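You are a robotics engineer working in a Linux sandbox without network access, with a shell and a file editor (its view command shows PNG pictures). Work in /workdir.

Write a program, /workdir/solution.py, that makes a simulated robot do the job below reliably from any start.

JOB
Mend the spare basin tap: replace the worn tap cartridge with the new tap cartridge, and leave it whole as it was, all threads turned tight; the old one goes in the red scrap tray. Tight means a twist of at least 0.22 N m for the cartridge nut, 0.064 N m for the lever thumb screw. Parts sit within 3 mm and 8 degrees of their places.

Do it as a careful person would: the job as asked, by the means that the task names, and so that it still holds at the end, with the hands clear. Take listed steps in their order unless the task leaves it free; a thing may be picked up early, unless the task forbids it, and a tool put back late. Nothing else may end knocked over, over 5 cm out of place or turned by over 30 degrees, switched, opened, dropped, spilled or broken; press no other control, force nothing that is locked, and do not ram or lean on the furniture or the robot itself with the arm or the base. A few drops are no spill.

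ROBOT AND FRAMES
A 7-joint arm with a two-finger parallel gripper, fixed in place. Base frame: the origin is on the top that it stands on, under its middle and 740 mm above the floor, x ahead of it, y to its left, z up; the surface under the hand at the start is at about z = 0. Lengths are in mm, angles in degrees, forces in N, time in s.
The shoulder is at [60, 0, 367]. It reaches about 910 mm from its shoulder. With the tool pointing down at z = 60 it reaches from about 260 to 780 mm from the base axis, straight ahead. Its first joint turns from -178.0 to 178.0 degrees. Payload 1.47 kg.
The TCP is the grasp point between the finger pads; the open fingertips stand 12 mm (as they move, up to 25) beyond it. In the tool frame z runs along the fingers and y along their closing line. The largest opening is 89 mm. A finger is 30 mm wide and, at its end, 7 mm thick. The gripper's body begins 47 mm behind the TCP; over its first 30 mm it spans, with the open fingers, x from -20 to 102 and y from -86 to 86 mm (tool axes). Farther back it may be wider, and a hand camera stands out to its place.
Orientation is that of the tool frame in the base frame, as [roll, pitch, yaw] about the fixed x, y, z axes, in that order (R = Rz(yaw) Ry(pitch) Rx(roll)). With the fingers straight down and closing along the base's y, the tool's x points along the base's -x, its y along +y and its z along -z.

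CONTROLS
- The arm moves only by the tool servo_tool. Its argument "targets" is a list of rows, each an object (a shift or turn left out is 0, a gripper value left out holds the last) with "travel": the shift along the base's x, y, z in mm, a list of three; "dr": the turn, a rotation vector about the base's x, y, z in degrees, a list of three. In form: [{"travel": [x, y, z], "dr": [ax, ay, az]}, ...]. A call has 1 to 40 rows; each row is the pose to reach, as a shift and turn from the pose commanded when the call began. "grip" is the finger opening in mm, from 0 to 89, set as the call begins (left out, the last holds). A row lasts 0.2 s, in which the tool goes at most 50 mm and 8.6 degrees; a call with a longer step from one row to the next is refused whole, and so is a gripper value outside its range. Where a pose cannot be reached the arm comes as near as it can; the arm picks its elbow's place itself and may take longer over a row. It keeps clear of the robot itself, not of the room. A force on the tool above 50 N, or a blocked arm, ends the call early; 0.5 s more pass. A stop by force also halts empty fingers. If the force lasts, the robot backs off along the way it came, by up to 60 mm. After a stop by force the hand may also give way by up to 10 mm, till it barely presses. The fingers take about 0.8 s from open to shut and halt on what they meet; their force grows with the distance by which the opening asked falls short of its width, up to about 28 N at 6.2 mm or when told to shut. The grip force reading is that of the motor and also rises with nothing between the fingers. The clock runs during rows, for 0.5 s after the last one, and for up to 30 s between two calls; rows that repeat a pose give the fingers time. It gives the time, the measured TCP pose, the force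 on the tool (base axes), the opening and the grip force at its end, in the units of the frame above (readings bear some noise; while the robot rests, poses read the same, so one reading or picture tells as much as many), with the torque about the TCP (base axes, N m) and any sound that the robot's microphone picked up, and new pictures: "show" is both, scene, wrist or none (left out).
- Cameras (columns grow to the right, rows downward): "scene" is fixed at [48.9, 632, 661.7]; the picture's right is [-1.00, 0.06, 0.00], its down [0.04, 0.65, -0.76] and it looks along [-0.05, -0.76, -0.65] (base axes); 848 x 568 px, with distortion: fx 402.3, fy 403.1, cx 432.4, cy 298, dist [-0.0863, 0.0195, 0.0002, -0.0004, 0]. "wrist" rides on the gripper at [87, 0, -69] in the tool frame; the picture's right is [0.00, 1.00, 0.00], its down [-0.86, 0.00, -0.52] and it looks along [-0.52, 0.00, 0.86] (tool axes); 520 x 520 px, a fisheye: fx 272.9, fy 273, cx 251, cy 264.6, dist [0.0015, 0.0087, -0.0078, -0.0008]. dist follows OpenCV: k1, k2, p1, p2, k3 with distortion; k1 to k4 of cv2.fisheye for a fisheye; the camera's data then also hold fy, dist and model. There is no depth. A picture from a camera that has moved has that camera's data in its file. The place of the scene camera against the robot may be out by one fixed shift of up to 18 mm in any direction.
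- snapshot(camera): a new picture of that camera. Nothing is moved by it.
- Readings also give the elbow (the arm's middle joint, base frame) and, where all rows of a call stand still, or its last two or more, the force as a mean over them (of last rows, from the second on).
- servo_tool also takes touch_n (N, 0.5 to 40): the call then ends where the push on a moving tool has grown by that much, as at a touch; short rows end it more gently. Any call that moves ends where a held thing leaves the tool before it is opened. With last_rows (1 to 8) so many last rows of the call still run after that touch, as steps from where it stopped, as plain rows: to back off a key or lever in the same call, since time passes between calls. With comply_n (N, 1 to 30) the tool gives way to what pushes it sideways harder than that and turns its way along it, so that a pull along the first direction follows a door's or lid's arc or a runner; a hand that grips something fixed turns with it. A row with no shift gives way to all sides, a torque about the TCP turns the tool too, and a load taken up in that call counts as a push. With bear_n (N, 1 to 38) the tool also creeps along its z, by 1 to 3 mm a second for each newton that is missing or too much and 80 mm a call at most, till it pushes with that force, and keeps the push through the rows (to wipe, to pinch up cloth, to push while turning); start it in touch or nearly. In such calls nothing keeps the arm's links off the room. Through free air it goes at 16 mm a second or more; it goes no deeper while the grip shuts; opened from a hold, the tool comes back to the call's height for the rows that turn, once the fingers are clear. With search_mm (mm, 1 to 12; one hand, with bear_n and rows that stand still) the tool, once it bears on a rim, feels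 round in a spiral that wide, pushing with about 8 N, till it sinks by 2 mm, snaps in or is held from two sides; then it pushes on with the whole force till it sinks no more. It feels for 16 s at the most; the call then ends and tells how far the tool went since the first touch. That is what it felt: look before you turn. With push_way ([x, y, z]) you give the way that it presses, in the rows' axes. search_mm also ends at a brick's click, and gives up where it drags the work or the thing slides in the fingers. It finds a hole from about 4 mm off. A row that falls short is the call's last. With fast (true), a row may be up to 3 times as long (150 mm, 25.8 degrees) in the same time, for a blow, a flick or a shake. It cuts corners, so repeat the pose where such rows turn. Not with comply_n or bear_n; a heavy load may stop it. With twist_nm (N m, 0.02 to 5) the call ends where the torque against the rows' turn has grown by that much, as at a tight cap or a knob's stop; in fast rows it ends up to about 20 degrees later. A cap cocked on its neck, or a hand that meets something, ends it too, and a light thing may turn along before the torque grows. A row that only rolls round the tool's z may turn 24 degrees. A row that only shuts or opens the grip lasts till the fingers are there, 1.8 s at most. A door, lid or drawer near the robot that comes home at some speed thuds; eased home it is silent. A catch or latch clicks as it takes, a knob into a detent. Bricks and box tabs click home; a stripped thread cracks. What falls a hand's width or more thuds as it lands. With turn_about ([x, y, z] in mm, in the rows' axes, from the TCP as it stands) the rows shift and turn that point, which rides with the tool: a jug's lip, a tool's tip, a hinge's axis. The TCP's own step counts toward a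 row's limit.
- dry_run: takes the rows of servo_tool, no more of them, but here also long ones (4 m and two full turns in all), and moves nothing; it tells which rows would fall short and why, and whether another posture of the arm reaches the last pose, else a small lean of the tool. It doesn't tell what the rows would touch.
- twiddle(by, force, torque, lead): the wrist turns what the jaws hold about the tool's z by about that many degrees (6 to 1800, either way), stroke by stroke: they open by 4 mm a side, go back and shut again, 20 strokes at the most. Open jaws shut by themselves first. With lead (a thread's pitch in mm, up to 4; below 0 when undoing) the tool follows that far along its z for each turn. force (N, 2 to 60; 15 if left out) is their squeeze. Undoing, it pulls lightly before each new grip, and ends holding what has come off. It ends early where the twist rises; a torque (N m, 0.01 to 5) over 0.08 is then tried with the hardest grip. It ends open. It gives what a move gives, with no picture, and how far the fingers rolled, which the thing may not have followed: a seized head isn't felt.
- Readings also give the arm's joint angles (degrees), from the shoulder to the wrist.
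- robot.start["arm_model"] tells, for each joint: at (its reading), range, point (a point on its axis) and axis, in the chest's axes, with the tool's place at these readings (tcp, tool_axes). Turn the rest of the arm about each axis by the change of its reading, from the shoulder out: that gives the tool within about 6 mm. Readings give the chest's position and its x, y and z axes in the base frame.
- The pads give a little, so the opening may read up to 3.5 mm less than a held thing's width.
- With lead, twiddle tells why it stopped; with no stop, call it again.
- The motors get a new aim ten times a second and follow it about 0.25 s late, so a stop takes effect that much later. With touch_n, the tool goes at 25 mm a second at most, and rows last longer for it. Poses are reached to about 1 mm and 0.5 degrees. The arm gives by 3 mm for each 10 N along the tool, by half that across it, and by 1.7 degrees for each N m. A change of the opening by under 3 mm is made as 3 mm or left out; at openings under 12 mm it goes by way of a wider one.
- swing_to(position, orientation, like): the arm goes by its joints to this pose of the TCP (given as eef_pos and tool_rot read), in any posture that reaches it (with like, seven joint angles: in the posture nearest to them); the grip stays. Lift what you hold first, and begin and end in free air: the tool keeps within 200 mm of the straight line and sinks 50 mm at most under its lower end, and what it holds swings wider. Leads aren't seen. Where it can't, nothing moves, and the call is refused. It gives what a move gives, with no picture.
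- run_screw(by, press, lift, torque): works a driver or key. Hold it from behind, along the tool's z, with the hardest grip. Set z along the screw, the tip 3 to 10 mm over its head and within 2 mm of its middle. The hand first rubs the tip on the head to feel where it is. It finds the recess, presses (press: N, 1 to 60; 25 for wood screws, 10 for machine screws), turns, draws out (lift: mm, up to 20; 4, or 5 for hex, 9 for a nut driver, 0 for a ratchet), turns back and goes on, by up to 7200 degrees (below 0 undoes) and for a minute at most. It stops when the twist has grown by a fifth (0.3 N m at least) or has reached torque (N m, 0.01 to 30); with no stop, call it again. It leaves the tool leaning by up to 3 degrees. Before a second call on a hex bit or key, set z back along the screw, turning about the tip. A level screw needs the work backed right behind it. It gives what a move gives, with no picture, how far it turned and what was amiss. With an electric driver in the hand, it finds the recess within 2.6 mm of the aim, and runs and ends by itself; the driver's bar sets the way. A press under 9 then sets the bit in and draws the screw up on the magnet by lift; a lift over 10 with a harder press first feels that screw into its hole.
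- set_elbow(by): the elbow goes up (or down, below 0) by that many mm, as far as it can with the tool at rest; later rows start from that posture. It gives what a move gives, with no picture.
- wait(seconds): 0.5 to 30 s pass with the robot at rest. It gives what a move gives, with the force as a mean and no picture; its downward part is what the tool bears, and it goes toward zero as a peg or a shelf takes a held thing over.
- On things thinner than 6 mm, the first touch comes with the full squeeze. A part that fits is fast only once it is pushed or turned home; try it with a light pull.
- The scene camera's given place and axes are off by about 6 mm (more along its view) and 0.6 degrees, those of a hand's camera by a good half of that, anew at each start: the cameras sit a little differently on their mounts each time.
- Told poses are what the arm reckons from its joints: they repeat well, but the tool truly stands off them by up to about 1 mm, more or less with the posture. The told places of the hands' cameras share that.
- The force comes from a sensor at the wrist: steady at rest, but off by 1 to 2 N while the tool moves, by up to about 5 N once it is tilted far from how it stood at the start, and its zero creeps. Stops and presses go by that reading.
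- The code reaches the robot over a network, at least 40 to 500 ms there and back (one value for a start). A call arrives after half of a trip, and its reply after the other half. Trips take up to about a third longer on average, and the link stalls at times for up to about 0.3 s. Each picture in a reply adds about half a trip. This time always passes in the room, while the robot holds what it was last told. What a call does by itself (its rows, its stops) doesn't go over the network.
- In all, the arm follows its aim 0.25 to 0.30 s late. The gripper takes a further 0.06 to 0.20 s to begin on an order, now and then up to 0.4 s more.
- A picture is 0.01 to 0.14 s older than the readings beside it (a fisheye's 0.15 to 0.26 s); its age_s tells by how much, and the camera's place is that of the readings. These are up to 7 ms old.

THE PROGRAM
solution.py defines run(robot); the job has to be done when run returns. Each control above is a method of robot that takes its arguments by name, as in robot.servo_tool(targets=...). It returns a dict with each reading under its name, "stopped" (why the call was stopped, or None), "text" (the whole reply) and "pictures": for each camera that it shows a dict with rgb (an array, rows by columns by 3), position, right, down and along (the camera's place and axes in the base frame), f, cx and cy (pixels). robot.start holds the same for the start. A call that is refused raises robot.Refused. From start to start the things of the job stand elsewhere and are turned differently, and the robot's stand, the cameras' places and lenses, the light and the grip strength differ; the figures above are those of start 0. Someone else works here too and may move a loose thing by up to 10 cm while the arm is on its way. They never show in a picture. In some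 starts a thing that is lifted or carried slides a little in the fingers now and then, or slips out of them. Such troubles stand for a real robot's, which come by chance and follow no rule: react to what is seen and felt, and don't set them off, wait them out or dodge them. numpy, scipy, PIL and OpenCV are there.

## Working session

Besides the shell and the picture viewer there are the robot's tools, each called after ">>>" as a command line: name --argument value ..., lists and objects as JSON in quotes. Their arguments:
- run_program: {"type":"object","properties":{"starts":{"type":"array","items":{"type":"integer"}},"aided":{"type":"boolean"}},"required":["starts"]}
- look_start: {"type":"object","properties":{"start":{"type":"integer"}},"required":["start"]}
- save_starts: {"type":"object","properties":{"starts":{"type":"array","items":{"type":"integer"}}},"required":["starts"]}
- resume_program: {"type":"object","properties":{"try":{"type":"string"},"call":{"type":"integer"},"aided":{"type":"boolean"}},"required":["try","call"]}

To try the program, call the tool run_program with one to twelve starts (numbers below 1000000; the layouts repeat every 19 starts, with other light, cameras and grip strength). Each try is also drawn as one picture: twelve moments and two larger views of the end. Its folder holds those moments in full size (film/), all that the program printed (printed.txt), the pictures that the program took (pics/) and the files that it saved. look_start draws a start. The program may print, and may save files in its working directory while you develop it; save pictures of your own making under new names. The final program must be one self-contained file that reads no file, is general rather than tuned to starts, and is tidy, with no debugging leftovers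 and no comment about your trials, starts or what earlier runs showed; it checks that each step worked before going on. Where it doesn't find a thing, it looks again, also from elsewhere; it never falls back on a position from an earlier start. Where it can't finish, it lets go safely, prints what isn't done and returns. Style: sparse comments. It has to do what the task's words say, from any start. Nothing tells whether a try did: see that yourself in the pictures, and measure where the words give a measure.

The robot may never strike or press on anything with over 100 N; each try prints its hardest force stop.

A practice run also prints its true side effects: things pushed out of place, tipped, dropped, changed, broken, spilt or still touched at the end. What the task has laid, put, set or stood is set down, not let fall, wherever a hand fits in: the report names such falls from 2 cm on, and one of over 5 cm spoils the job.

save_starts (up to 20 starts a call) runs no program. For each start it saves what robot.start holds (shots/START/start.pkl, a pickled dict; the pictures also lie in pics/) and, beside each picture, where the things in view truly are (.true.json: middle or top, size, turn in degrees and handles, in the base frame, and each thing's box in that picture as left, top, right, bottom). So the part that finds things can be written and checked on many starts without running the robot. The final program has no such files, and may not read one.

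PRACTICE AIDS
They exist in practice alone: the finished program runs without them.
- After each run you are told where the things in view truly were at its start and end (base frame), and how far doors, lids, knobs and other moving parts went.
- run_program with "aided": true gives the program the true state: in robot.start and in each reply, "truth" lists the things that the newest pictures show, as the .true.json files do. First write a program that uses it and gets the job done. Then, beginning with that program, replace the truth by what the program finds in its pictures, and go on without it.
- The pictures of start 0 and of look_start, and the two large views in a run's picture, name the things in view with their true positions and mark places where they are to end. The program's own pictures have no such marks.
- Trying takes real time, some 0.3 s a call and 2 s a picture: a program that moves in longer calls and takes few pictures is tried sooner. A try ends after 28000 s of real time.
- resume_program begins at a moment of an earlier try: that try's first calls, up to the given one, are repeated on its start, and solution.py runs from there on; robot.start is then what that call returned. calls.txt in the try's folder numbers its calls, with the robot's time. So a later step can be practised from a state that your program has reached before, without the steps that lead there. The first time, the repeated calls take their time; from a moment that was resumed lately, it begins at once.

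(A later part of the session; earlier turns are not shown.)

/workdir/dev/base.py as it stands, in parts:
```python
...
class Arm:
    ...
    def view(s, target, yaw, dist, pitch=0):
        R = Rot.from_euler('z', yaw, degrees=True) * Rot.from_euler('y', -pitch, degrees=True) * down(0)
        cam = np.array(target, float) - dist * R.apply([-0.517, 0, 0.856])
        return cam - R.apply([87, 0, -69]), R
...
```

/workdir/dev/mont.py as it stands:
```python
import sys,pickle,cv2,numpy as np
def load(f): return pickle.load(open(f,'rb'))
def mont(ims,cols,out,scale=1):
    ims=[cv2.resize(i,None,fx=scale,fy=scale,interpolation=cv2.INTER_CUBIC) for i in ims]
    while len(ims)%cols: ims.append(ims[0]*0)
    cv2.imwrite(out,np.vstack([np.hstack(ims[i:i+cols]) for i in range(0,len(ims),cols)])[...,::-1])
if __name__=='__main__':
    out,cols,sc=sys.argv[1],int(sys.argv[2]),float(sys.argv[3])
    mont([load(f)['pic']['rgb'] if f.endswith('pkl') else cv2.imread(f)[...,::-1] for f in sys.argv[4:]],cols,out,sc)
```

```bash
cd /workdir; cut -c1-150 runs/009_start4/printed.txt | grep -v -E "lever|dome \[|nut \[" | head -24; python3 dev/mont.py /tmp/a.png 4 0.95 runs/009_start4/[a-h].pkl; tail -3 runs/009_start4/calls.txt
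```

```text
body top t 404.3 p [569.3, 46.3, 158.2] rot [179.7, -0.1, 45.1] F [0.2, -0.1, 0.6] M [0.05, 0.02, 0.0] op 17.7 0.0 j7 -35.4 stop stopped in row 21: th
grip t 407.7 p [568.7, 45.2, 163.7] rot [179.7, -0.1, 45.1] F [0.0, 0.1, -0.2] M [-0.01, 0.01, 0.0] op 9.9 28.4 j7 -35.7 stop None
up t 408.8 p [569.1, 45.4, 166.6] rot [179.7, -0.1, 45.1] F [0.0, -0.2, -0.3] M [0.04, 0.0, 0.01] op 9.9 28.5 j7 -35.8 stop None
up t 409.8 p [568.7, 45.3, 169.5] rot [179.7, -0.1, 45.1] F [-0.1, 0.3, -0.3] M [-0.03, 0.0, 0.01] op 9.9 27.9 j7 -35.8 stop None
up t 410.8 p [568.8, 45.3, 172.5] rot [179.7, -0.1, 45.1] F [-0.3, 0.1, -0.2] M [0.0, -0.04, 0.01] op 9.9 28.3 j7 -35.9 stop None
up t 411.8 p [569.1, 45.3, 175.7] rot [179.7, -0.1, 45.1] F [-0.1, -0.3, -0.2] M [0.06, -0.02, 0.01] op 9.9 27.5 j7 -36.0 stop None
up t 412.8 p [568.9, 45.4, 178.6] rot [179.7, -0.1, 45.1] F [0.1, -0.1, -0.2] M [0.03, 0.03, 0.02] op 9.9 27.8 j7 -36.1 stop None
up t 413.8 p [568.6, 45.3, 182.1] rot [179.7, -0.1, 45.1] F [-0.2, -0.1, -0.7] M [0.04, -0.03, 0.01] op 9.9 27.6 j7 -36.1 stop None
up t 414.8 p [568.6, 45.2, 184.8] rot [179.7, -0.1, 45.1] F [0.1, -0.3, -0.5] M [0.06, 0.02, 0.0] op 9.9 27.9 j7 -36.2 stop None
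up t 415.8 p [568.7, 45.3, 187.3] rot [179.7, -0.1, 45.1] F [-0.1, -0.2, -0.4] M [0.05, 0.0, 0.01] op 9.9 28.2 j7 -36.3 stop None
up t 416.8 p [568.5, 45.4, 190.5] rot [179.7, -0.1, 45.1] F [-0.2, -0.2, -0.2] M [0.06, -0.02, 0.01] op 9.9 27.7 j7 -36.4 stop None
up t 417.8 p [568.9, 45.5, 193.7] rot [179.7, -0.1, 45.1] F [-0.1, -0.2, -0.3] M [0.05, 0.0, 0.01] op 9.9 27.8 j7 -36.4 stop None
up t 418.8 p [568.8, 45.2, 197.3] rot [179.7, -0.1, 45.1] F [-0.1, 0.1, -0.3] M [0.0, -0.01, 0.01] op 9.9 28.5 j7 -36.5 stop None
up t 419.8 p [569.0, 45.4, 200.1] rot [179.7, -0.1, 45.1] F [-0.6, -0.2, -0.1] M [0.04, -0.09, 0.0] op 9.9 27.9 j7 -36.6 stop None
set t 427.8 p [318.6, 247.3, 84.6] rot [179.7, -0.1, 45.2] F [-0.4, 0.0, 1.2] M [-0.03, 0.02, 0.01] op 9.9 27.7 j7 14.4 stop stopped in row 10: the fo
at new t 444.8 p [468.2, 44.6, 81.1] rot [180.0, -0.1, 111.2] F [-0.2, 0.2, 0.3] M [-0.01, -0.02, 0.02] op 29.9 0.0 j7 -93.5 stop None
grip t 447.1 p [468.2, 44.5, 81.0] rot [180.0, -0.1, 111.2] F [-0.2, 0.1, 0.4] M [0.0, -0.02, 0.02] op 9.9 27.9 j7 -93.4 stop None
over t 452.2 p [568.6, 45.4, 195.3] rot [-179.9, -0.1, 45.0] F [-0.1, -0.1, -0.2] M [0.03, 0.0, 0.01] op 9.9 28.2 j7 -34.2 stop None
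      new tap cartridge [569.0, 47.0, 159.0] [25.0, 28.0, 65.0] 135.0 0 [126.0, 191.0]
      worn tap cartridge [320.0, 249.0, 49.0] [25.0, 28.0, 65.0] 135.0 0 [16.0, 81.0]
dn t 453.8 p [569.2, 46.2, 192.7] rot [180.0, -0.1, 45.0] F [-0.1, -0.2, -0.3] M [0.04, 0.0, 0.01] op 9.9 27.6 j7 -33.9 stop None
dn t 455.3 p [568.6, 46.6, 188.3] rot [-179.9, 0.0, 45.0] F [-0.4, -0.3, -0.2] M [0.06, -0.06, 0.01] op 9.9 27.4 j7 -33.8 stop None
dn t 456.7 p [568.9, 45.5, 185.8] rot [-179.9, -0.1, 45.0] F [-0.2, -0.1, 0.1] M [0.03, -0.01, 0.01] op 9.9 27.8 j7 -33.8 stop None
dn t 458.1 p [569.7, 45.8, 183.5] rot [-179.9, 0.0, 45.0] F [-0.5, -0.3, 0.0] M [0.01, 0.0, 0.01] op 9.9 27.9 j7 -33.6 stop None
177 470.8 s servo_tool
178 472.2 s servo_tool
179 472.3 s snapshot
```

View /tmp/a.png

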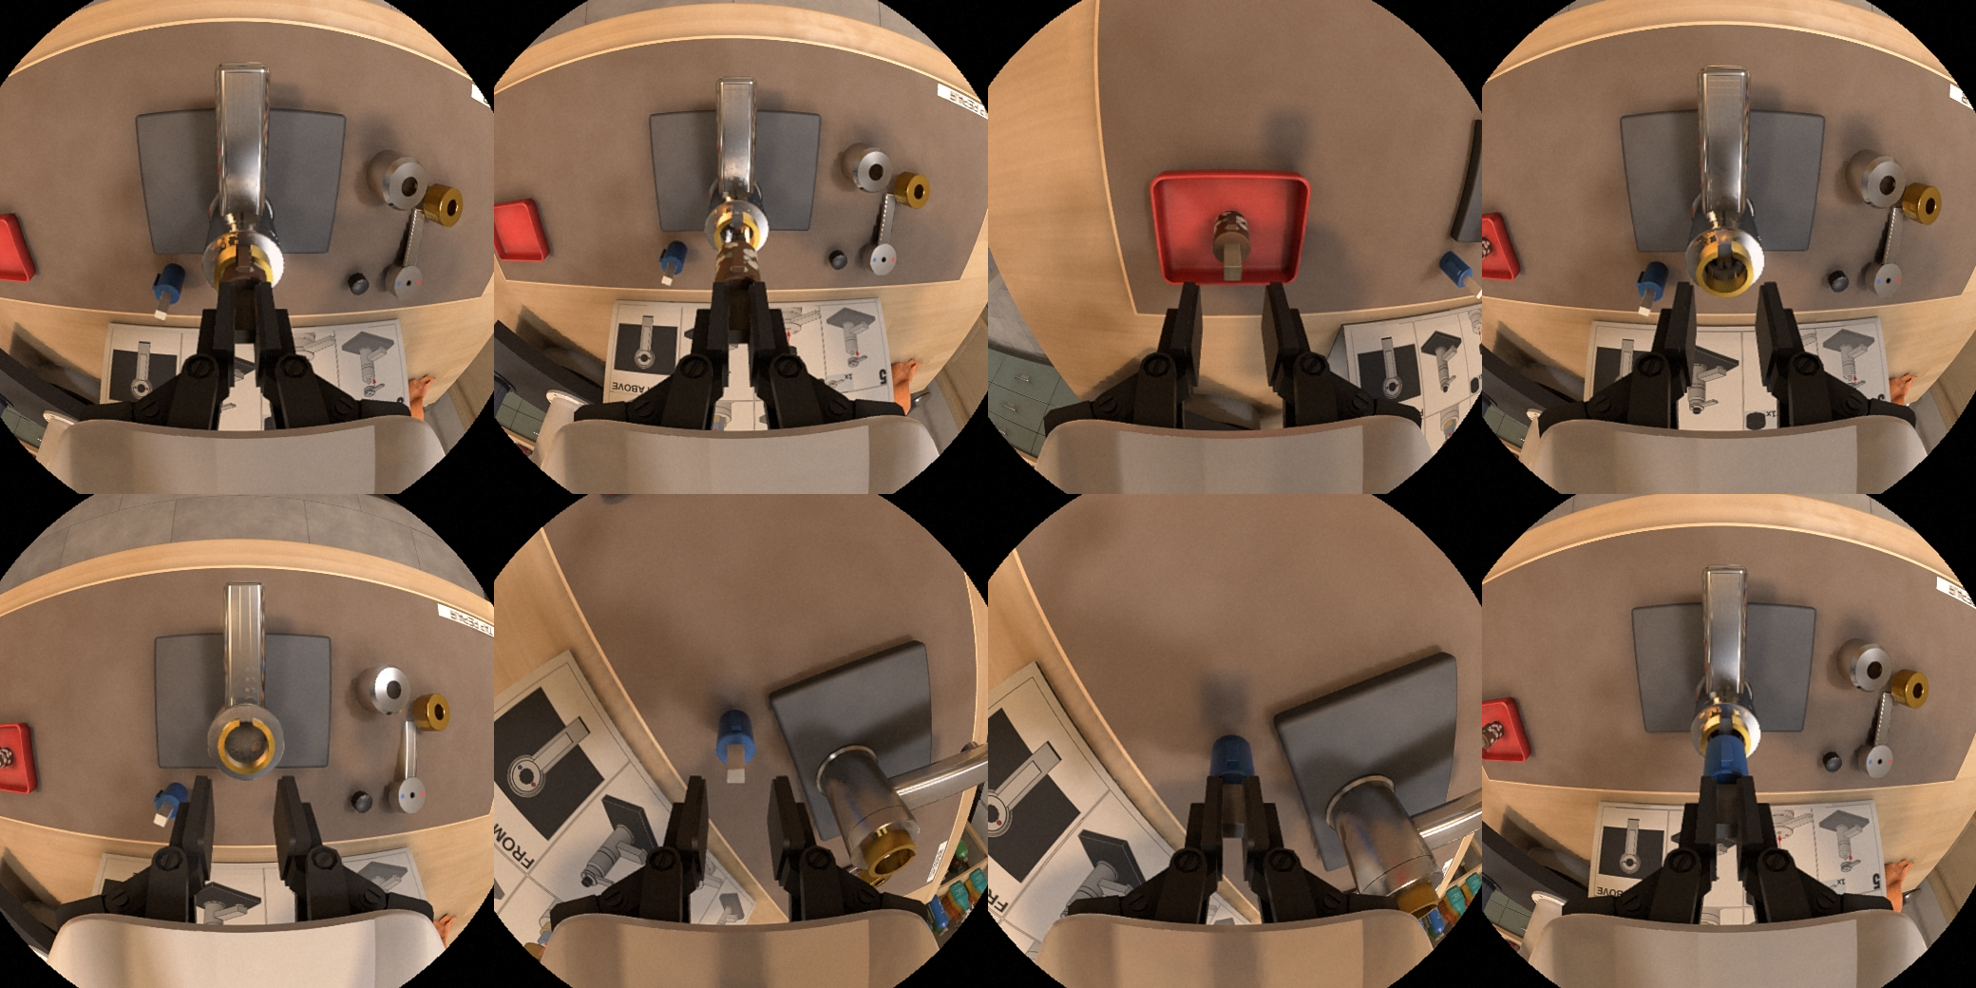

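```bash
cd /workdir; cat > dev/motion.py <<'EOF'
import cv2
import numpy as np
from scipy.spatial.transform import Rotation as Rot

UP = np.array([0., 0., 1.])
DOWN = Rot.from_euler('xyz', [180, 0, 180], degrees=True)
UPRIGHT = Rot.identity()


class Trouble(Exception):
    pass


def wrap(a, period=360.):
    return (a + period / 2) % period - period / 2


def way(deg):
    return np.array([np.cos(np.radians(deg)), np.sin(np.radians(deg)), 0.])


def bearing(v):
    return float(np.degrees(np.arctan2(v[1], v[0])))


def at(p, z):
    return np.array([p[0], p[1], z], float)


def turn(deg):
    return Rot.from_euler('z', deg, degrees=True)


class Hand:
    """Keeps the commanded pose: place, heading of the camera's view (unwrapped) and lean."""

    def __init__(self, robot):
        self.robot, self.last = robot, robot.start
        self.yaw = 0.
        self.sync()

    pos = property(lambda self: np.array(self.last['eef_pos'], float))
    rot = property(lambda self: Rot.from_euler('xyz', self.last['tool_rot'], degrees=True))
    force = property(lambda self: np.array(self.last.get('mean force', self.last['wrist_force']), float))
    opening = property(lambda self: self.last['opening'])
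    stopped = property(lambda self: self.last['stopped'] or '')

    def sync(self):
        self.p = self.pos
        q = (self.rot * DOWN.inv()).as_quat()
        j = self.last['joint angles']
        guess = bearing(self.p) - 180 - j[6]
        self.yaw = guess + wrap(2 * np.degrees(np.arctan2(q[2], q[3])) - guess)
        self.lean = turn(-self.yaw) * self.rot * DOWN.inv()

    def do(self, name, **args):
        self.last = getattr(self.robot, name)(**args)
        return self.last

    def heading(self, yaw, p):
        """The same heading, unwrapped so that the wrist joint stays in its range at p."""
        mid = bearing(p) - 180
        return mid + wrap(yaw - mid)

    def move(self, p=None, yaw=None, lean=UPRIGHT, step=40., spin=8., hold=1, **args):
        p = self.p.copy() if p is None else np.array(p, float)
        yaw = self.yaw if yaw is None else yaw
        p0, yaw0, lean0 = self.p, self.yaw, self.lean
        tip = (lean * lean0.inv()).as_rotvec()
        angle = abs(yaw - yaw0) + np.degrees(np.linalg.norm(tip))
        n = int(np.ceil(max(np.linalg.norm(p - p0) / step, angle / spin, 1)))
        chunk = min(40 - hold, int(160 * n / max(angle, 1)))
        for first in range(0, n, chunk):
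            base = turn(self.yaw) * self.lean
            rows = []
            for i in range(first + 1, min(first + chunk, n) + 1):
                f = i / n
                pose = p0 + f * (p - p0), yaw0 + f * (yaw - yaw0), Rot.from_rotvec(f * tip) * lean0
                dr = (turn(pose[1]) * pose[2] * base.inv()).as_rotvec(degrees=True)
                rows.append({'travel': (pose[0] - self.p).tolist(), 'dr': dr.tolist()})
            self.do('servo_tool', targets=rows + rows[-1:] * (hold if i == n else 0), **args)
            if self.stopped:
                self.sync()
                return False
            self.p, self.yaw, self.lean = pose
        return True
EOF
cat > dev/dbg.py <<'EOF'
import pickle
def short(r):
    return [l for l in r['text'].split('\n') if not l.startswith(('chest','elbow','joint angles','t:','eef','tool_rot','wrist_f','moment','opening','grasp_f','stopped'))]
def log(h,tag=''):
    r=h.last
    print(tag,'t',r['t'],'p',r['eef_pos'],'d',np.round(h.pos-h.p,1),'rot',r['tool_rot'],'F',r['wrist_force'],'M',r['moment'],'op',r['opening'],r['grasp_force'],'j7',r['joint angles'][6],(r['stopped'] or '')[:70],short(r))
def truth(h,tag=None,show=()):
    r=h.robot.snapshot(camera='wrist')
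    T={t['name']:t for t in r.get('truth',[])}
    if tag: pickle.dump(dict(pic=r['pictures']['wrist'],p=h.pos,rot=h.last['tool_rot'],truth=T,opening=h.opening),open(tag+'.pkl','wb'))
    for k,t in T.items():
        if any(s in k for s in show): print('      ',k,t.get('centre'),t.get('yaw'),t.get('tilt'),t.get('foot_top_z'))
    return T
EOF
cat > dev/a1.py <<'EOF'
def run(robot):
    h=Hand(robot)
    T={t['name']:t for t in robot.start['truth']}
    A=at(T['tap dome']['centre'],0); sp=T['tap dome']['yaw']-90
    n=way(sp); u=way(sp-90); Y=h.heading(sp+180,A)
    def grip(g): h.move(grip=g,hold=3)
    def setdown(P,z,g,name):
        h.move(at(P,h.p[2]),Y); h.move(at(P,z+12)); h.move(at(P,z-8),step=2,touch_n=2); log(h,'set '+name); zz=h.p[2]
        grip(g); h.move(at(P,zz+55),step=15,hold=2); truth(h,'park_'+name,[name]); h.move(at(P,230)); return zz
    h.move(at(h.p,400)); h.move(at(A,400),Y); h.move(at(A,230),grip=45); log(h,'above')
    h.move(at(A,195),step=10)
    for off in (1.5,):
        h.move(at(A+u*off,195)); grip(0); log(h,'offset grip'); grip(45)
    h.move(at(A,195)); grip(0); log(h,'grip')
    h.do('twiddle',by=-1800,force=28,lead=-1.0); h.sync(); log(h,'tw')
    h.move(at(h.p,215),step=10); h.move(at(A,230),Y,hold=2); truth(h,'hand_screw',['screw'])
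    Ps=A+u*135-n*95; zs=setdown(Ps,44.5,40,'screw')
    h.move(at(A,230),grip=62); h.move(at(A,174),step=15); grip(0); log(h,'hub')
    h.move(at(A,195),step=3); h.move(at(A,230),hold=2); truth(h,'hand_lever',['lever'])
    Pl=A+u*135+n*40; zl=setdown(Pl,40,62,'lever')
    h.move(at(A,230),grip=68); h.move(at(A,140),step=15); grip(0); log(h,'dome')
    h.move(at(A,170),step=5); h.move(at(A,215),hold=2); truth(h,'hand_dome',['dome'])
    Pd=A+u*135-n*30; zd=setdown(Pd,44,68,'dome')
    h.move(at(A,230),grip=62); h.move(at(A,141),step=15); grip(0); log(h,'nut')
    for i in range(3):
        h.do('twiddle',by=-1800,force=28,lead=-1.5); h.sync(); log(h,'tw')
        if h.stopped: break
    h.move(at(h.p,195),step=5); h.move(at(A,215),Y,hold=2); truth(h,'hand_nut',['nut'])
    Pn=A+u*220-n*80; zn=setdown(Pn,42,62,'nut')
    h.move(at(A,230),grip=30); h.move(at(A,164),step=15); grip(0); log(h,'old')
    h.move(at(A,195),step=5); h.move(at(A,215),hold=2); T=truth(h,'hand_old',['worn'])
    setdown(at(T['red scrap tray']['centre'],0),85,30,'worn')
    T=truth(h); c=T['new tap cartridge']; rib=c['yaw']-90; C=at(c['centre'],0)-1.5*way(rib)
    h.move(at(C,230),h.heading(rib+180,C)); h.move(at(C,81),step=15); grip(0); h.move(at(C,215)); h.move(at(A,215),Y); h.move(at(A,195),hold=2); truth(h,'hand_new',['new'])
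    h.move(at(A,158),step=2,touch_n=5); log(h,'new in'); grip(30); h.move(at(A,230))
    def pick(P,z,g,name):
        h.move(at(P,230),Y,grip=g); h.move(at(P,z+55),hold=2); truth(h,'repark_'+name,[name]); h.move(at(P,z),step=15); grip(0); log(h,'pick '+name); h.move(at(P,230)); h.move(at(A,230),hold=2); truth(h,'rehand_'+name,[name])
    pick(Pn,zn,62,'nut')
    h.move(at(A,195)); h.move(at(A,140),step=2,touch_n=3); log(h,'nut on'); truth(h,None,['nut'])
    for i in range(7):
        h.do('twiddle',by=360,force=20,lead=1.5,torque=0.3); h.sync(); log(h,'tw'); truth(h,None,['nut'])
        if h.stopped: break
    grip(62); h.move(at(h.p,230)); h.move(at(A,230),Y)
    pick(Pd,zd,68,'dome')
    h.move(at(A,195)); h.move(at(A,134),step=2,touch_n=4); log(h,'dome on'); grip(68); truth(h,None,['dome']);h.move(at(A,230))
    pick(Pl,zl,62,'lever')
    h.move(at(A,195)); h.move(at(A,168),step=2,touch_n=3); log(h,'lever on'); truth(h,None,['lever'])
    for i in range(6):
        h.move(h.p-UP*1); log(h,'  push')
    grip(62); truth(h,None,['lever']);h.move(at(A,230))
    pick(Ps,zs,40,'screw')
    h.move(at(A,206)); h.move(at(A,190),step=2,touch_n=2); log(h,'screw on'); truth(h,None,['screw'])
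    for i in range(6):
        h.do('twiddle',by=360,force=20,lead=1.0,torque=0.09); h.sync(); log(h,'tw'); truth(h,None,['screw'])
        if h.stopped: break
    grip(45); h.move(at(h.p,260)); truth(h,'end',['tap','nut','screw'])
EOF
cat dev/motion.py dev/dbg.py dev/a1.py > solution.py
```

```text
(no output)
```

>>> run_program --starts '[4]' --aided true

```text
start 4: the program ran to its end; ended at 279 s after 149 calls; force stops 3, the hardest at 57 N; side effects: wt tap was pushed out of place; picture: runs/010_start4/film.png
truly, at the start (base frame, mm): new tap cartridge middle [468.0, 46.0, 45.0], turned -159.0 degrees; tap dome middle [569.0, 46.0, 127.0], turned 135.0 degrees; tap lever middle [592.0, 69.0, 162.0], turned 135.0 degrees; lever thumb screw middle [569.0, 46.0, 172.0], turned 135.0 degrees; red scrap tray inside top [318.0, 247.0, 16.0], turned 135.0 degrees; red scrap tray middle [318.0, 247.0, 23.0], turned 135.0 degrees; spare basin tap middle [596.0, 73.0, 66.0], turned 135.0 degrees; tap repair board middle [580.0, 57.0, 6.0], turned 135.0 degrees; tap leaflet middle [402.0, -158.0, 133.0], turned 135.0 degrees
truly, at the end (base frame, mm): new tap cartridge middle [564.0, 143.0, 45.0], turned 36.0 degrees; tap dome middle [518.0, 34.0, 127.0], turned 68.0 degrees; tap lever middle [551.0, 39.0, 163.0], turned 100.0 degrees; lever thumb screw middle [518.0, 34.0, 173.0], turned 49.0 degrees; red scrap tray inside top [318.0, 248.0, 16.0], turned 135.0 degrees; spare basin tap middle [543.0, 63.0, 66.0], turned 140.0 degrees; tap repair board middle [580.0, 57.0, 6.0], turned 135.0 degrees; tap leaflet middle [402.0, -158.0, 133.0], turned 135.0 degrees; red scrap tray middle [318.0, 248.0, 23.0], turned 135.0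 degrees
 so far: 3, the hardest at 57 N']
  push t 254.1 p [588.8, 39.1, 212.3] d [ 1.  -0.4  2.2] rot [179.7, -0.2, 44.7] F [13.9, -3.3, 4.5] M [0.05, 0.22, 0.0] op 0.0 22.4 j7 -42.3  ["joints allow a turn about the tool's z of: [250.0, -140.0]", 'stops so far: 3, the hardest at 57 N']
  push t 255.1 p [588.7, 39.1, 212.1] d [ 0.9 -0.4  3. ] rot [179.7, -0.2, 44.7] F [13.7, -3.4, 4.3] M [0.05, 0.21, 0.01] op 0.0 22.7 j7 -42.3  ["joints allow a turn about the tool's z of: [250.0, -140.0]", 'stops so far: 3, the hardest at 57 N']
  push t 256.1 p [589.3, 39.5, 211.3] d [1.5 0.  3.2] rot [179.7, -0.2, 44.7] F [14.3, -3.3, 5.1] M [0.03, 0.25, 0.01] op 0.0 22.8 j7 -42.3  ["joints allow a turn about the tool's z of: [250.0, -140.0]", 'stops so far: 3, the hardest at 57 N']
       tap lever [515.0, 63.0, 199.0] 77.0 29 [159.0, 239.0]
       lever thumb screw [483.0, 69.0, 194.0] 68.0 25 [180.0, 208.0]
       lever thumb screw [542.0, 34.0, 173.0] 12.0 0 [164.0, 183.0]
pick screw t 267.7 p [593.3, -114.2, 36.5] d [-4.   2.4  0. ] rot [180.0, 0.1, 45.0] F [-1.8, 0.1, 10.1] M [0.06, -0.02, 0.04] op 0.0 22.0 j7 -64.0  ['mean force: [-1.96, -0.16, 9.94]', "joints allow a turn about the tool's z of: [270.0, -150.0]", 'stops so far: 3, the hardest at 57 N']
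       lever thumb screw [518.0, 34.0, 173.0] 55.0 0 [164.0, 183.0]
screw on t 273.9 p [569.0, 45.9, 197.7] d [0. 0. 0.] rot [-180.0, 0.1, 44.9] F [-0.1, 0.3, 1.3] M [-0.02, 0.03, 0.01] op 0.0 20.8 j7 -41.5 stopped in row 6: the force on the tool changed by as much as was aske ["joints allow a turn about the tool's z of: [250.0, -140.0]", 'stops so far: 3, the hardest at 57 N']
       lever thumb screw [518.0, 34.0, 173.0] 55.0 0 [164.0, 183.0]
tw t 276.1 p [569.0, 45.9, 197.8] d [0. 0. 0.] rot [-180.0, 0.1, 44.9] F [-0.1, 0.3, 1.3] M [-0.03, 0.05, 0.0] op 0.0 21.2 j7 -41.5 the jaws are shut, and hold nothing ['mean force: [-0.18, 0.24, 1.23]', 'stops so far: 3, the hardest at 57 N', 'fingers rolled: 0.0', 'strokes: 0']
       lever thumb screw [518.0, 34.0, 173.0] 55.0 0 [164.0, 183.0]
       new tap cartridge [564.0, 143.0, 45.0] 36.0 0 [12.0, 77.0]
       tap dome [518.0, 34.0, 127.0] 68.0 0 [107.0, 146.0]
       tap lever [551.0, 39.0, 163.0] 100.0 0 [148.0, 178.0]
       lever thumb screw [518.0, 34.0, 173.0] 49.0 0 [164.0, 183.0]
       spare basin tap [543.0, 63.0, 66.0] 140.0 0 [12.0, 119.0]
       tap repair board [580.0, 57.0, 6.0] 135.0 0 [0.0, 12.0]
       tap leaflet [402.0, -158.0, 133.0] 135.0 0 [0.0, 265.0]
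```

```bash
cd /workdir; cut -c1-260 runs/010_start4/printed.txt
```

```text
above t 7.2 p [569.0, 45.8, 229.4] d [ 0.  -0.2 -0.6] rot [-179.9, -0.1, 44.9] F [0.4, 0.2, 0.2] M [-0.01, 0.06, 0.0] op 45.2 0.0 j7 -50.9  ["joints allow a turn about the tool's z of: [250.0, -130.0]"]
offset grip t 11.6 p [569.3, 45.8, 195.0] d [-0.8  0.9  0. ] rot [-179.7, -0.1, 45.0] F [-2.5, 1.4, 1.0] M [0.07, 0.09, 0.02] op 22.1 27.6 j7 -54.3  ['mean force: [-1.89, 1.12, 0.94]', "joints allow a turn about the tool's z of: [250.0, -130.0]"]
grip t 16.2 p [569.1, 46.0, 194.7] d [ 0.1  0.  -0.3] rot [179.9, 0.1, 45.0] F [0.1, 0.5, 0.8] M [-0.03, 0.06, 0.0] op 22.1 28.4 j7 -53.8  ['mean force: [0.2, 0.38, 0.72]', "joints allow a turn about the tool's z of: [250.0, -130.0]"]
tw t 79.2 p [569.5, 45.6, 198.0] d [0. 0. 0.] rot [-180.0, 0.5, 154.7] F [0.5, 0.0, -0.4] M [-0.01, 0.07, 0.01] op 32.8 0.0 j7 -146.7  ['mean force: [0.51, -0.02, -0.43]', 'fingers rolled: -830.0', 'strokes: 6']
       lever thumb screw [569.0, 46.0, 174.0] -115.0 0 [164.0, 184.0]
set screw t 90.7 p [597.3, -116.2, 37.0] d [0.  0.4 0.5] rot [180.0, -0.3, 45.1] F [0.1, 0.2, 0.6] M [0.01, -0.03, 0.0] op 32.8 0.4 j7 -63.4  ["joints allow a turn about the tool's z of: [270.0, -150.0]"]
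       lever thumb screw [569.0, 46.0, 174.0] -115.0 0 [164.0, 184.0]
hub t 101.0 p [569.2, 46.0, 174.2] d [0.2 0.  0.2] rot [179.9, 0.0, 45.0] F [0.0, -0.1, 0.7] M [0.01, 0.0, 0.01] op 42.1 27.6 j7 -40.6  ['mean force: [0.19, -0.35, 0.48]', "joints allow a turn about the tool's z of: [250.0, -170.0]"]
       tap lever [588.0, 71.0, 163.0] 140.0 0 [148.0, 178.0]
       lever thumb screw [567.0, 46.0, 174.0] -115.0 0 [164.0, 184.0]
set lever t 110.9 p [692.3, -20.8, 36.5] d [0. 0. 0.] rot [-179.9, 0.1, 45.2] F [0.6, 0.4, 0.2] M [-0.04, 0.06, 0.01] op 0.0 22.9 j7 -48.6 stopped in row 10: the force on the tool changed by as much as was ask ["joints allow a turn about the tool's z of: [250.
       tap lever [588.0, 71.0, 163.0] 140.0 0 [148.0, 178.0]
       lever thumb screw [567.0, 46.0, 174.0] -115.0 0 [164.0, 184.0]
dome t 121.4 p [568.4, 47.2, 140.0] d [-0.6  1.2  0. ] rot [-179.8, 0.1, 45.2] F [-1.7, 2.6, 0.8] M [0.23, 0.09, -0.03] op 48.9 28.1 j7 -40.0  ['mean force: [-1.59, 1.94, 0.81]', "joints allow a turn about the tool's z of: [250.0, -170.0]"]
       tap dome [566.0, 46.0, 128.0] 117.0 0 [108.0, 147.0]
set dome t 128.2 p [639.4, -61.8, 170.6] d [0. 0. 0.] rot [-179.1, 0.1, 45.3] F [-2.1, 1.1, 0.3] M [-0.03, 0.01, -0.01] op 41.1 25.9 j7 -52.7 stopped in row 3: the force on the tool changed by as much as was aske ["joints allow a turn about the tool's z of: [2
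       tap dome [635.0, -65.0, 127.0] 163.0 0 [107.0, 146.0]
nut t 138.3 p [569.7, 45.5, 140.5] d [ 0.7 -0.5 -0.5] rot [179.8, 0.1, 45.4] F [0.0, 0.2, -0.2] M [-0.01, 0.01, 0.01] op 0.0 17.7 j7 -39.2  ['mean force: [0.06, 0.13, -0.11]', "joints allow a turn about the tool's z of: [250.0, -170.0]", 'stops so far: 2, the 
tw t 140.4 p [569.7, 45.5, 140.5] d [0. 0. 0.] rot [179.8, 0.1, 45.4] F [0.1, 0.1, -0.2] M [0.01, 0.03, 0.01] op 0.0 17.7 j7 -39.2 the jaws are shut, and hold nothing ['mean force: [0.08, 0.11, -0.2]', 'stops so far: 2, the hardest at 57 N', 'fingers rolled: 0
set nut t 151.5 p [668.0, -166.6, 36.5] d [0. 0. 0.] rot [-179.7, -0.1, 44.9] F [0.3, 0.1, 0.4] M [-0.02, 0.02, 0.01] op 0.0 17.8 j7 -61.6 stopped in row 11: the force on the tool changed by as much as was ask ["joints allow a turn about the tool's z of: [260.
old t 162.0 p [568.8, 46.3, 163.5] d [-0.2  0.3 -0.5] rot [-179.9, 0.1, 44.9] F [-0.1, -0.1, 0.0] M [0.02, 0.01, 0.02] op 0.0 21.1 j7 -38.2  ['mean force: [-0.01, -0.04, 0.1]', "joints allow a turn about the tool's z of: [250.0, -170.0]", 'stops so far: 2, the
set worn t 172.3 p [318.0, 247.1, 77.2] d [0.  0.1 0.2] rot [-179.9, 0.1, 44.9] F [0.0, 0.0, 0.1] M [0.01, 0.0, 0.01] op 0.0 21.4 j7 11.6  ["joints allow a turn about the tool's z of: [220.0, -220.0]", 'stops so far: 2, the hardest at 57 N']
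       new tap cartridge [570.0, 48.0, 159.0] 135.0 0 [126.0, 191.0]
new in t 195.1 p [568.9, 46.7, 158.4] d [-0.1  0.7  0.4] rot [179.9, 0.0, 45.1] F [-0.2, 0.1, 0.2] M [0.0, -0.02, 0.01] op 9.9 28.1 j7 -43.0  ["joints allow a turn about the tool's z of: [250.0, -170.0]", 'stops so far: 2, the hardest at 57 N']
pick nut t 206.0 p [667.9, -165.9, 36.5] d [-0.1  0.2  0. ] rot [179.9, 0.0, 45.1] F [0.3, 0.0, 0.9] M [-0.05, 0.04, 0.0] op 0.0 22.4 j7 -67.1  ['mean force: [0.05, 0.27, 0.85]', "joints allow a turn about the tool's z of: [260.0, -140.0]", 'stops so far: 2, t
nut on t 216.8 p [568.9, 46.2, 140.2] d [-0.1  0.2  0.2] rot [179.9, 0.0, 45.1] F [-0.1, -0.1, 0.3] M [0.02, 0.0, 0.01] op 0.0 23.2 j7 -43.3  ["joints allow a turn about the tool's z of: [250.0, -170.0]", 'stops so far: 2, the hardest at 57 N']
tw t 219.0 p [568.9, 46.2, 140.2] d [0. 0. 0.] rot [179.9, 0.0, 45.1] F [-0.1, -0.1, 0.2] M [0.03, 0.0, 0.0] op 0.0 22.8 j7 -43.3 the jaws are shut, and hold nothing ['mean force: [-0.11, -0.07, 0.27]', 'stops so far: 2, the hardest at 57 N', 'fingers rolled: 
       tap dome [633.0, -62.0, 128.0] 101.0 0 [108.0, 147.0]
pick dome t 229.1 p [634.2, -65.2, 170.2] d [-9.   5.5 -0.4] rot [-178.3, 0.7, 45.3] F [-26.2, 8.3, 12.9] M [0.3, 0.39, 0.05] op 42.9 26.9 j7 -56.2  ['mean force: [-16.92, 6.13, 7.97]', "joints allow a turn about the tool's z of: [260.0, -150.0]", 'stops so fa
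       tap dome [551.0, 41.0, 132.0] 80.0 4 [111.0, 153.0]
dome on t 234.4 p [559.2, 42.0, 192.6] d [0. 0. 0.] rot [-179.1, 1.4, 44.4] F [-1.8, 0.1, 0.1] M [-0.03, -0.18, -0.03] op 21.3 28.0 j7 -41.2 stopped in row 3: the force on the tool changed by as much as was aske ["joints allow a turn about the tool's z of: [25
       tap dome [551.0, 35.0, 127.0] 81.0 0 [107.0, 146.0]
       tap lever [582.0, 26.0, 161.0] 72.0 0 [146.0, 176.0]
       lever thumb screw [551.0, 35.0, 173.0] 58.0 0 [164.0, 183.0]
pick lever t 244.2 p [692.4, -21.2, 36.7] d [-0.3 -0.   0.2] rot [-180.0, 0.1, 44.9] F [0.3, -0.3, 1.1] M [0.01, 0.0, 0.01] op 0.0 22.3 j7 -50.0  ['mean force: [0.24, -0.31, 0.91]', "joints allow a turn about the tool's z of: [250.0, -150.0]", 'stops so far: 3
       tap lever [514.0, 56.0, 200.0] 66.0 29 [161.0, 239.0]
       lever thumb screw [484.0, 69.0, 194.0] 60.0 25 [180.0, 208.0]
lever on t 250.0 p [587.8, 39.5, 214.1] d [0. 0. 0.] rot [179.2, -1.1, 44.6] F [12.3, -3.2, 1.8] M [-0.04, 0.18, 0.02] op 0.0 22.6 j7 -42.4 stopped in row 4: the force on the tool changed by as much as was aske ["joints allow a turn about the tool's z of: [250
       tap lever [528.0, 51.0, 195.0] 70.0 24 [160.0, 231.0]
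       lever thumb screw [497.0, 62.0, 193.0] 61.0 20 [180.0, 206.0]
  push t 251.1 p [587.4, 39.9, 213.8] d [-0.4  0.4  0.7] rot [179.8, -0.2, 44.7] F [12.6, -3.7, 2.7] M [0.1, 0.17, 0.02] op 0.0 22.1 j7 -42.3  ["joints allow a turn about the tool's z of: [250.0, -140.0]", 'stops so far: 3, the hardest at 57 N']
  push t 252.1 p [588.7, 39.3, 212.9] d [ 0.9 -0.2  0.8] rot [179.8, -0.2, 44.7] F [12.8, -3.6, 2.9] M [0.07, 0.17, 0.01] op 0.0 22.5 j7 -42.3  ["joints allow a turn about the tool's z of: [250.0, -140.0]", 'stops so far: 3, the hardest at 57 N']
  push t 253.1 p [589.0, 39.3, 212.6] d [ 1.2 -0.2  1.5] rot [179.8, -0.2, 44.7] F [13.2, -3.6, 3.5] M [0.05, 0.2, 0.01] op 0.0 22.7 j7 -42.3  ["joints allow a turn about the tool's z of: [250.0, -140.0]", 'stops so far: 3, the hardest at 57 N']
  push t 254.1 p [588.8, 39.1, 212.3] d [ 1.  -0.4  2.2] rot [179.7, -0.2, 44.7] F [13.9, -3.3, 4.5] M [0.05, 0.22, 0.0] op 0.0 22.4 j7 -42.3  ["joints allow a turn about the tool's z of: [250.0, -140.0]", 'stops so far: 3, the hardest at 57 N']
  push t 255.1 p [588.7, 39.1, 212.1] d [ 0.9 -0.4  3. ] rot [179.7, -0.2, 44.7] F [13.7, -3.4, 4.3] M [0.05, 0.21, 0.01] op 0.0 22.7 j7 -42.3  ["joints allow a turn about the tool's z of: [250.0, -140.0]", 'stops so far: 3, the hardest at 57 N']
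  push t 256.1 p [589.3, 39.5, 211.3] d [1.5 0.  3.2] rot [179.7, -0.2, 44.7] F [14.3, -3.3, 5.1] M [0.03, 0.25, 0.01] op 0.0 22.8 j7 -42.3  ["joints allow a turn about the tool's z of: [250.0, -140.0]", 'stops so far: 3, the hardest at 57 N']
       tap lever [515.0, 63.0, 199.0] 77.0 29 [159.0, 239.0]
       lever thumb screw [483.0, 69.0, 194.0] 68.0 25 [180.0, 208.0]
       lever thumb screw [542.0, 34.0, 173.0] 12.0 0 [164.0, 183.0]
pick screw t 267.7 p [593.3, -114.2, 36.5] d [-4.   2.4  0. ] rot [180.0, 0.1, 45.0] F [-1.8, 0.1, 10.1] M [0.06, -0.02, 0.04] op 0.0 22.0 j7 -64.0  ['mean force: [-1.96, -0.16, 9.94]', "joints allow a turn about the tool's z of: [270.0, -150.0]", 'stops so fa
       lever thumb screw [518.0, 34.0, 173.0] 55.0 0 [164.0, 183.0]
screw on t 273.9 p [569.0, 45.9, 197.7] d [0. 0. 0.] rot [-180.0, 0.1, 44.9] F [-0.1, 0.3, 1.3] M [-0.02, 0.03, 0.01] op 0.0 20.8 j7 -41.5 stopped in row 6: the force on the tool changed by as much as was aske ["joints allow a turn about the tool's z of: [250.
       lever thumb screw [518.0, 34.0, 173.0] 55.0 0 [164.0, 183.0]
tw t 276.1 p [569.0, 45.9, 197.8] d [0. 0. 0.] rot [-180.0, 0.1, 44.9] F [-0.1, 0.3, 1.3] M [-0.03, 0.05, 0.0] op 0.0 21.2 j7 -41.5 the jaws are shut, and hold nothing ['mean force: [-0.18, 0.24, 1.23]', 'stops so far: 3, the hardest at 57 N', 'fingers rolled:
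       lever thumb screw [518.0, 34.0, 173.0] 55.0 0 [164.0, 183.0]
       new tap cartridge [564.0, 143.0, 45.0] 36.0 0 [12.0, 77.0]
       tap dome [518.0, 34.0, 127.0] 68.0 0 [107.0, 146.0]
       tap lever [551.0, 39.0, 163.0] 100.0 0 [148.0, 178.0]
       lever thumb screw [518.0, 34.0, 173.0] 49.0 0 [164.0, 183.0]
       spare basin tap [543.0, 63.0, 66.0] 140.0 0 [12.0, 119.0]
       tap repair board [580.0, 57.0, 6.0] 135.0 0 [0.0, 12.0]
       tap leaflet [402.0, -158.0, 133.0] 135.0 0 [0.0, 265.0]
```

```bash
cd /workdir; for r in runs/0*; do echo $r $(stat -c %y $r | cut -c12-19) $(tail -1 $r/calls.txt 2>/dev/null); done; stat -c '%y %n' dev/*.py | cut -c12-19,36-; ls runs/010_start4/pics | wc -l
```

```text
runs/002_start4 18:28:10
runs/003_start4 18:29:31 16 17.6 s snapshot
runs/004_start4 18:32:35 26 30.6 s snapshot
runs/005_start4 18:37:30 40 99.0 s snapshot
runs/006_start4 18:43:20 44 156.7 s snapshot
runs/007_start4 18:51:33 87 212.8 s snapshot
runs/008_start4 19:05:07 122 397.7 s servo_tool
runs/009_start4 19:16:01 179 472.3 s snapshot
runs/010_start4 19:30:44 149 278.9 s snapshot
19:19:04 dev/a1.py
18:44:11 dev/base.py
19:19:04 dev/dbg.py
18:27:35 dev/e1.py
18:30:10 dev/e2.py
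18:33:08 dev/e3.py
18:37:56 dev/e4.py
18:44:11 dev/e5.py
18:52:09 dev/e6.py
19:05:54 dev/e7.py
18:29:46 dev/mont.py
19:19:04 dev/motion.py
60
```

```bash
cd /workdir; cat > dev/cam.py <<'EOF'


class View:
    """A picture with its camera; `mount` corrects the hand camera's told place (mm) and axes (rad)."""

    def __init__(self, pic, mount=np.zeros(6)):
        self.pic = pic
        self.rgb = np.asarray(pic['rgb'], np.float32)
        self.log = np.log(cv2.GaussianBlur(self.rgb, (0, 0), 0.6) + 6)
        self.fisheye = pic.get('model') == 'fisheye'
        self.remount(mount)

    def remount(self, mount):
        axes = np.array([self.pic[k] for k in ('right', 'down', 'along')], float).T
        self.origin = np.asarray(self.pic['position'], float) + axes @ mount[:3]
        self.axes = axes @ Rot.from_rotvec(mount[3:]).as_matrix()

    def project(self, points):
        x, y, z = np.moveaxis((points - self.origin) @ self.axes, -1, 0)
        k = self.pic['dist']
        if self.fisheye:
            r = np.hypot(x, y) + 1e-9
            a = np.arctan2(r, z)
            s = a * np.polyval([k[3], k[2], k[1], k[0], 1], np.minimum(a, 1.3) ** 2) / r
        else:
            z = np.maximum(z, 1.)
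            r2 = np.minimum((x * x + y * y) / (z * z), 2.)
            s = (1 + k[0] * r2 + k[1] * r2 * r2) / z
        return np.stack([self.pic['f'] * x * s + self.pic['cx'], self.pic['fy'] * y * s + self.pic['cy']], -1)

    def sees(self, px):
        """Inside the picture and clear of the hand."""
        x, y = px[..., 0], px[..., 1]
        rows, cols = self.rgb.shape[:2]
        ok = (x > 1) & (y > 1) & (x < cols - 2) & (y < rows - 2)
        if self.fisheye:
            x, y = (x - self.pic['cx']) / self.pic['f'], (y - self.pic['cy']) / self.pic['fy']
            ok &= (np.hypot(x, y) < 1.04) & (y < 0.55)
        return ok

    def sample(self, px, image=None):
        flat = px.reshape(-1, 2).astype(np.float32)
        image = self.log if image is None else image
        grid = np.resize(flat, (len(flat) // 1000 + 1, 1000, 2))
        out = cv2.remap(image, grid, None, cv2.INTER_LINEAR, borderMode=cv2.BORDER_REPLICATE)
        return out.reshape(-1, *image.shape[2:])[:len(flat)].reshape(px.shape[:-1] + image.shape[2:])

    def plan(self, centre, yaw, half, res, image=None):
        """The picture laid flat on the level of `centre`: points, values and validity."""
        a, b = np.meshgrid(np.arange(-half[0], half[0] + 1e-6, res), np.arange(-half[1], half[1] + 1e-6, res))
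        points = centre + a[..., None] * way(yaw) + b[..., None] * way(yaw + 90)
        px = self.project(points)
        return points, self.sample(px, image), self.sees(px)
EOF
cat > dev/t1.py <<'EOF'
exec(open('dev/motion.py').read()); exec(open('dev/cam.py').read())
import pickle
A=np.array([569,46,0.])
ims=[]
for f in ['t2','t4','t6','t1']:
    d=pickle.load(open(f'runs/004_start4/{f}.pkl','rb')); v=View(d['pic'])
    P,im,ok=v.plan(at(A,22),-45,(110,110),0.5,v.rgb)
    im=im.astype(np.uint8)[::-1].copy()
    for x in range(20,440,20): 
        cv2.line(im,(x,0),(x,6),(255,255,0)); cv2.line(im,(0,x),(6,x),(255,255,0))
    cv2.rectangle(im,(220-170,220-160),(220+170,220+80),(0,255,0))
    ims.append(im)
cv2.imwrite('/tmp/a.png',np.hstack(ims)[...,::-1])
EOF
python3 dev/t1.py
```

```text
(no output)
```

View /tmp/a.png

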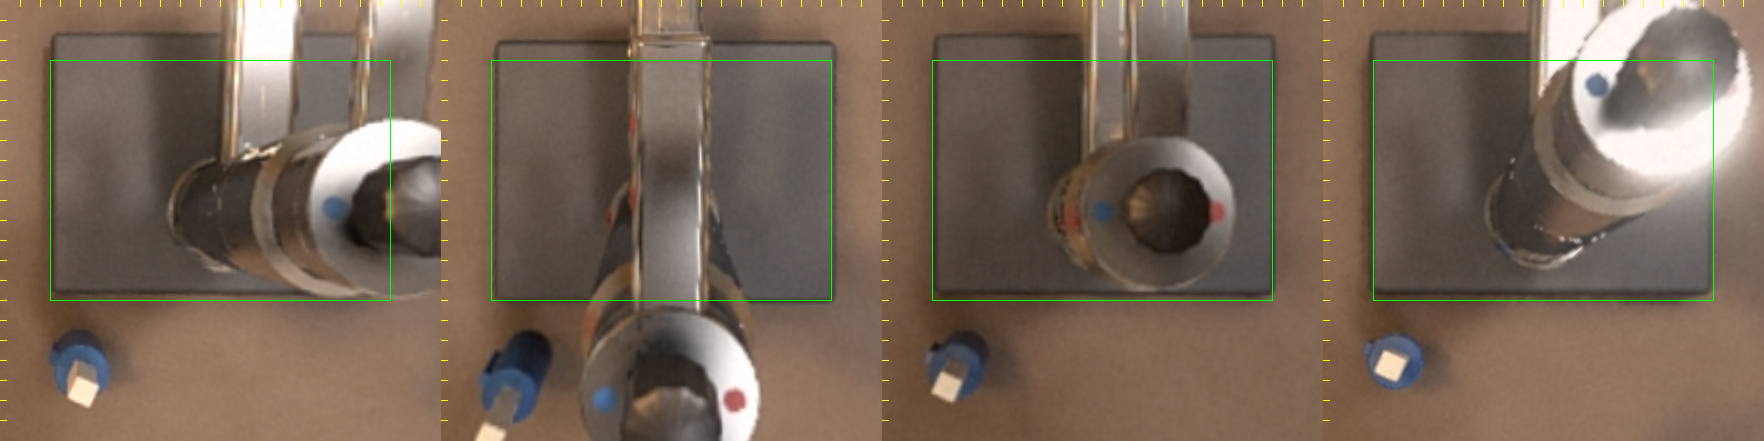

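```bash
cd /workdir; cat > dev/coarse.py <<'EOF'


BOARD_Z, PLATE_Z = 12., 22.
BOARD_HALF, PLATE_HALF = (420., 155.), (85., 65.)


def brightness(log):
    return log.mean(-1)


def warmth(log):
    return log[..., 0] - log[..., 2]


def side_steps(field, ok, half, gap, cap):
    """For every pixel as a rectangle's middle: the mean outward rise of `field` over each of its sides."""
    sides = []
    for axis, reach, length in ((1, half[0], half[1]), (0, half[1], half[0])):
        both = np.roll(ok, gap, axis) & np.roll(ok, -gap, axis)
        rise = np.clip((np.roll(field, -gap, axis) - np.roll(field, gap, axis)) / cap, -1, 1) * both
        size = 2 * int(length) + 1
        rise = cv2.blur(rise.astype(np.float32), (1, size) if axis else (size, 1), borderType=cv2.BORDER_CONSTANT)
        for sign in (1, -1):
            shift = np.float32([[1, 0, -sign * reach * axis], [0, 1, -sign * reach * (1 - axis)]])
            sides.append(sign * cv2.warpAffine(rise, shift, rise.shape[::-1]))
    return np.array(sides)


def find_board(view):
    """The brown board with the grey plate near its middle: (score, board's middle, its long way)."""
    res, span, middle = 6., 1020., np.array([250., 0., BOARD_Z + 4])
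    _, log, ok = view.plan(middle, 0, (span, span), res)
    stack = np.dstack([brightness(log), warmth(log), ok]).astype(np.float32)
    c = span / res
    best = (-9., None, None)
    for yaw in np.arange(0, 180, 2.):
        flat = cv2.warpAffine(stack, cv2.getRotationMatrix2D((c, c), yaw, 1), stack.shape[:2])
        seen = flat[..., 2] > 0.99
        rim = side_steps(flat[..., 0], seen, np.divide(BOARD_HALF, res), 2, 0.4)
        plate = side_steps(flat[..., 1], seen, np.divide(PLATE_HALF, res), 2, 0.2).mean(0)
        score = 0.2 * (rim[0] + rim[1]) + 0.3 * (rim[2] + rim[3]) + cv2.dilate(plate, np.ones((5, 5)))
        row, col = np.unravel_index(score.argmax(), score.shape)
        if score[row, col] > best[0]:
            best = (score[row, col] / 2, middle + res * ((col - c) * way(yaw) + (row - c) * way(yaw + 90)), yaw)
    return best
EOF
cat > dev/t2.py <<'EOF'
for f in ('motion','cam','coarse'): exec(open(f'dev/{f}.py').read())
import pickle,json,time
for s in range(19):
    d=pickle.load(open(f'shots/{s}/start.pkl','rb'))
    T={t['name']:t for c in ('scene','wrist') for t in json.load(open(f'shots/{s}/pics/000_{c}.true.json'))['things']}
    t=T['tap dome']; B=at(t['centre'],0)+15*way(t['yaw']-90)
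    out=[]
    for c in ('wrist','scene'):
        t0=time.time(); sc,p,y=find_board(View(d['pictures'][c]))
        out.append(f"{c} {sc:.2f} {np.round((p-B)[:2])} {wrap(y-t['yaw'],180):.0f} {time.time()-t0:.1f}s")
    print(s,*out,sep='   ')
EOF
python3 dev/t2.py
```

```text
0   wrist 0.22 [ 9. 59.] 43 0.4s   scene 0.26 [-737. -167.] 43 0.4s
1   wrist 0.28 [  400. -1044.] 43 0.3s   scene 0.40 [ 476. -908.] 43 0.3s
2   wrist 0.31 [ -22. -589.] 43 0.3s   scene 0.36 [  509. -1033.] 43 0.3s
3   wrist 0.28 [  411. -1058.] 43 0.3s   scene 0.34 [ 445. -951.] 43 0.4s
4   wrist 0.22 [ 616. -648.] 43 0.3s   scene 0.28 [-875.  311.] 43 0.3s
5   wrist 0.23 [ 580. -615.] 43 0.3s   scene 0.31 [-871.  306.] 43 0.3s
6   wrist 0.23 [ 327. -737.] 43 0.3s   scene 0.30 [-678. -126.] 43 0.3s
7   wrist 0.24 [ 437. -978.] 43 0.3s   scene 0.24 [15.  9.] 43 0.3s
8   wrist 0.50 [11. -6.] -2 0.3s   scene 0.72 [ 11. -12.] -2 0.3s
9   wrist 0.22 [  74. -689.] 43 0.3s   scene 0.33 [ 415. -905.] 43 0.3s
10   wrist 0.24 [ 436. -968.] 43 0.3s   scene 0.33 [-683. -173.] 43 0.3s
11   wrist 0.21 [28. 28.] 43 0.3s   scene 0.31 [-638.   39.] 43 0.3s
12   wrist 0.59 [-1. -5.] -2 0.3s   scene 0.59 [ 0. 19.] -2 0.3s
13   wrist 0.24 [ 564. -625.] 43 0.3s   scene 0.32 [-714. -250.] 43 0.3s
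14   wrist 0.24 [23. 12.] 43 0.3s   scene 0.28 [-872.  860.] 43 0.3s
15   wrist 0.24 [ 591. -785.] 43 0.3s   scene 0.34 [ 500. -992.] 43 0.3s
16   wrist 0.32 [  437. -1003.] 43 0.3s   scene 0.26 [ 448. -871.] 43 0.3s
17   wrist 0.24 [19.  5.] 43 0.3s   scene 0.30 [  3. 900.] 43 0.3s
18   wrist 0.62 [-7. -5.] -2 0.3s   scene 0.59 [-12.  13.] -2 0.3s
```

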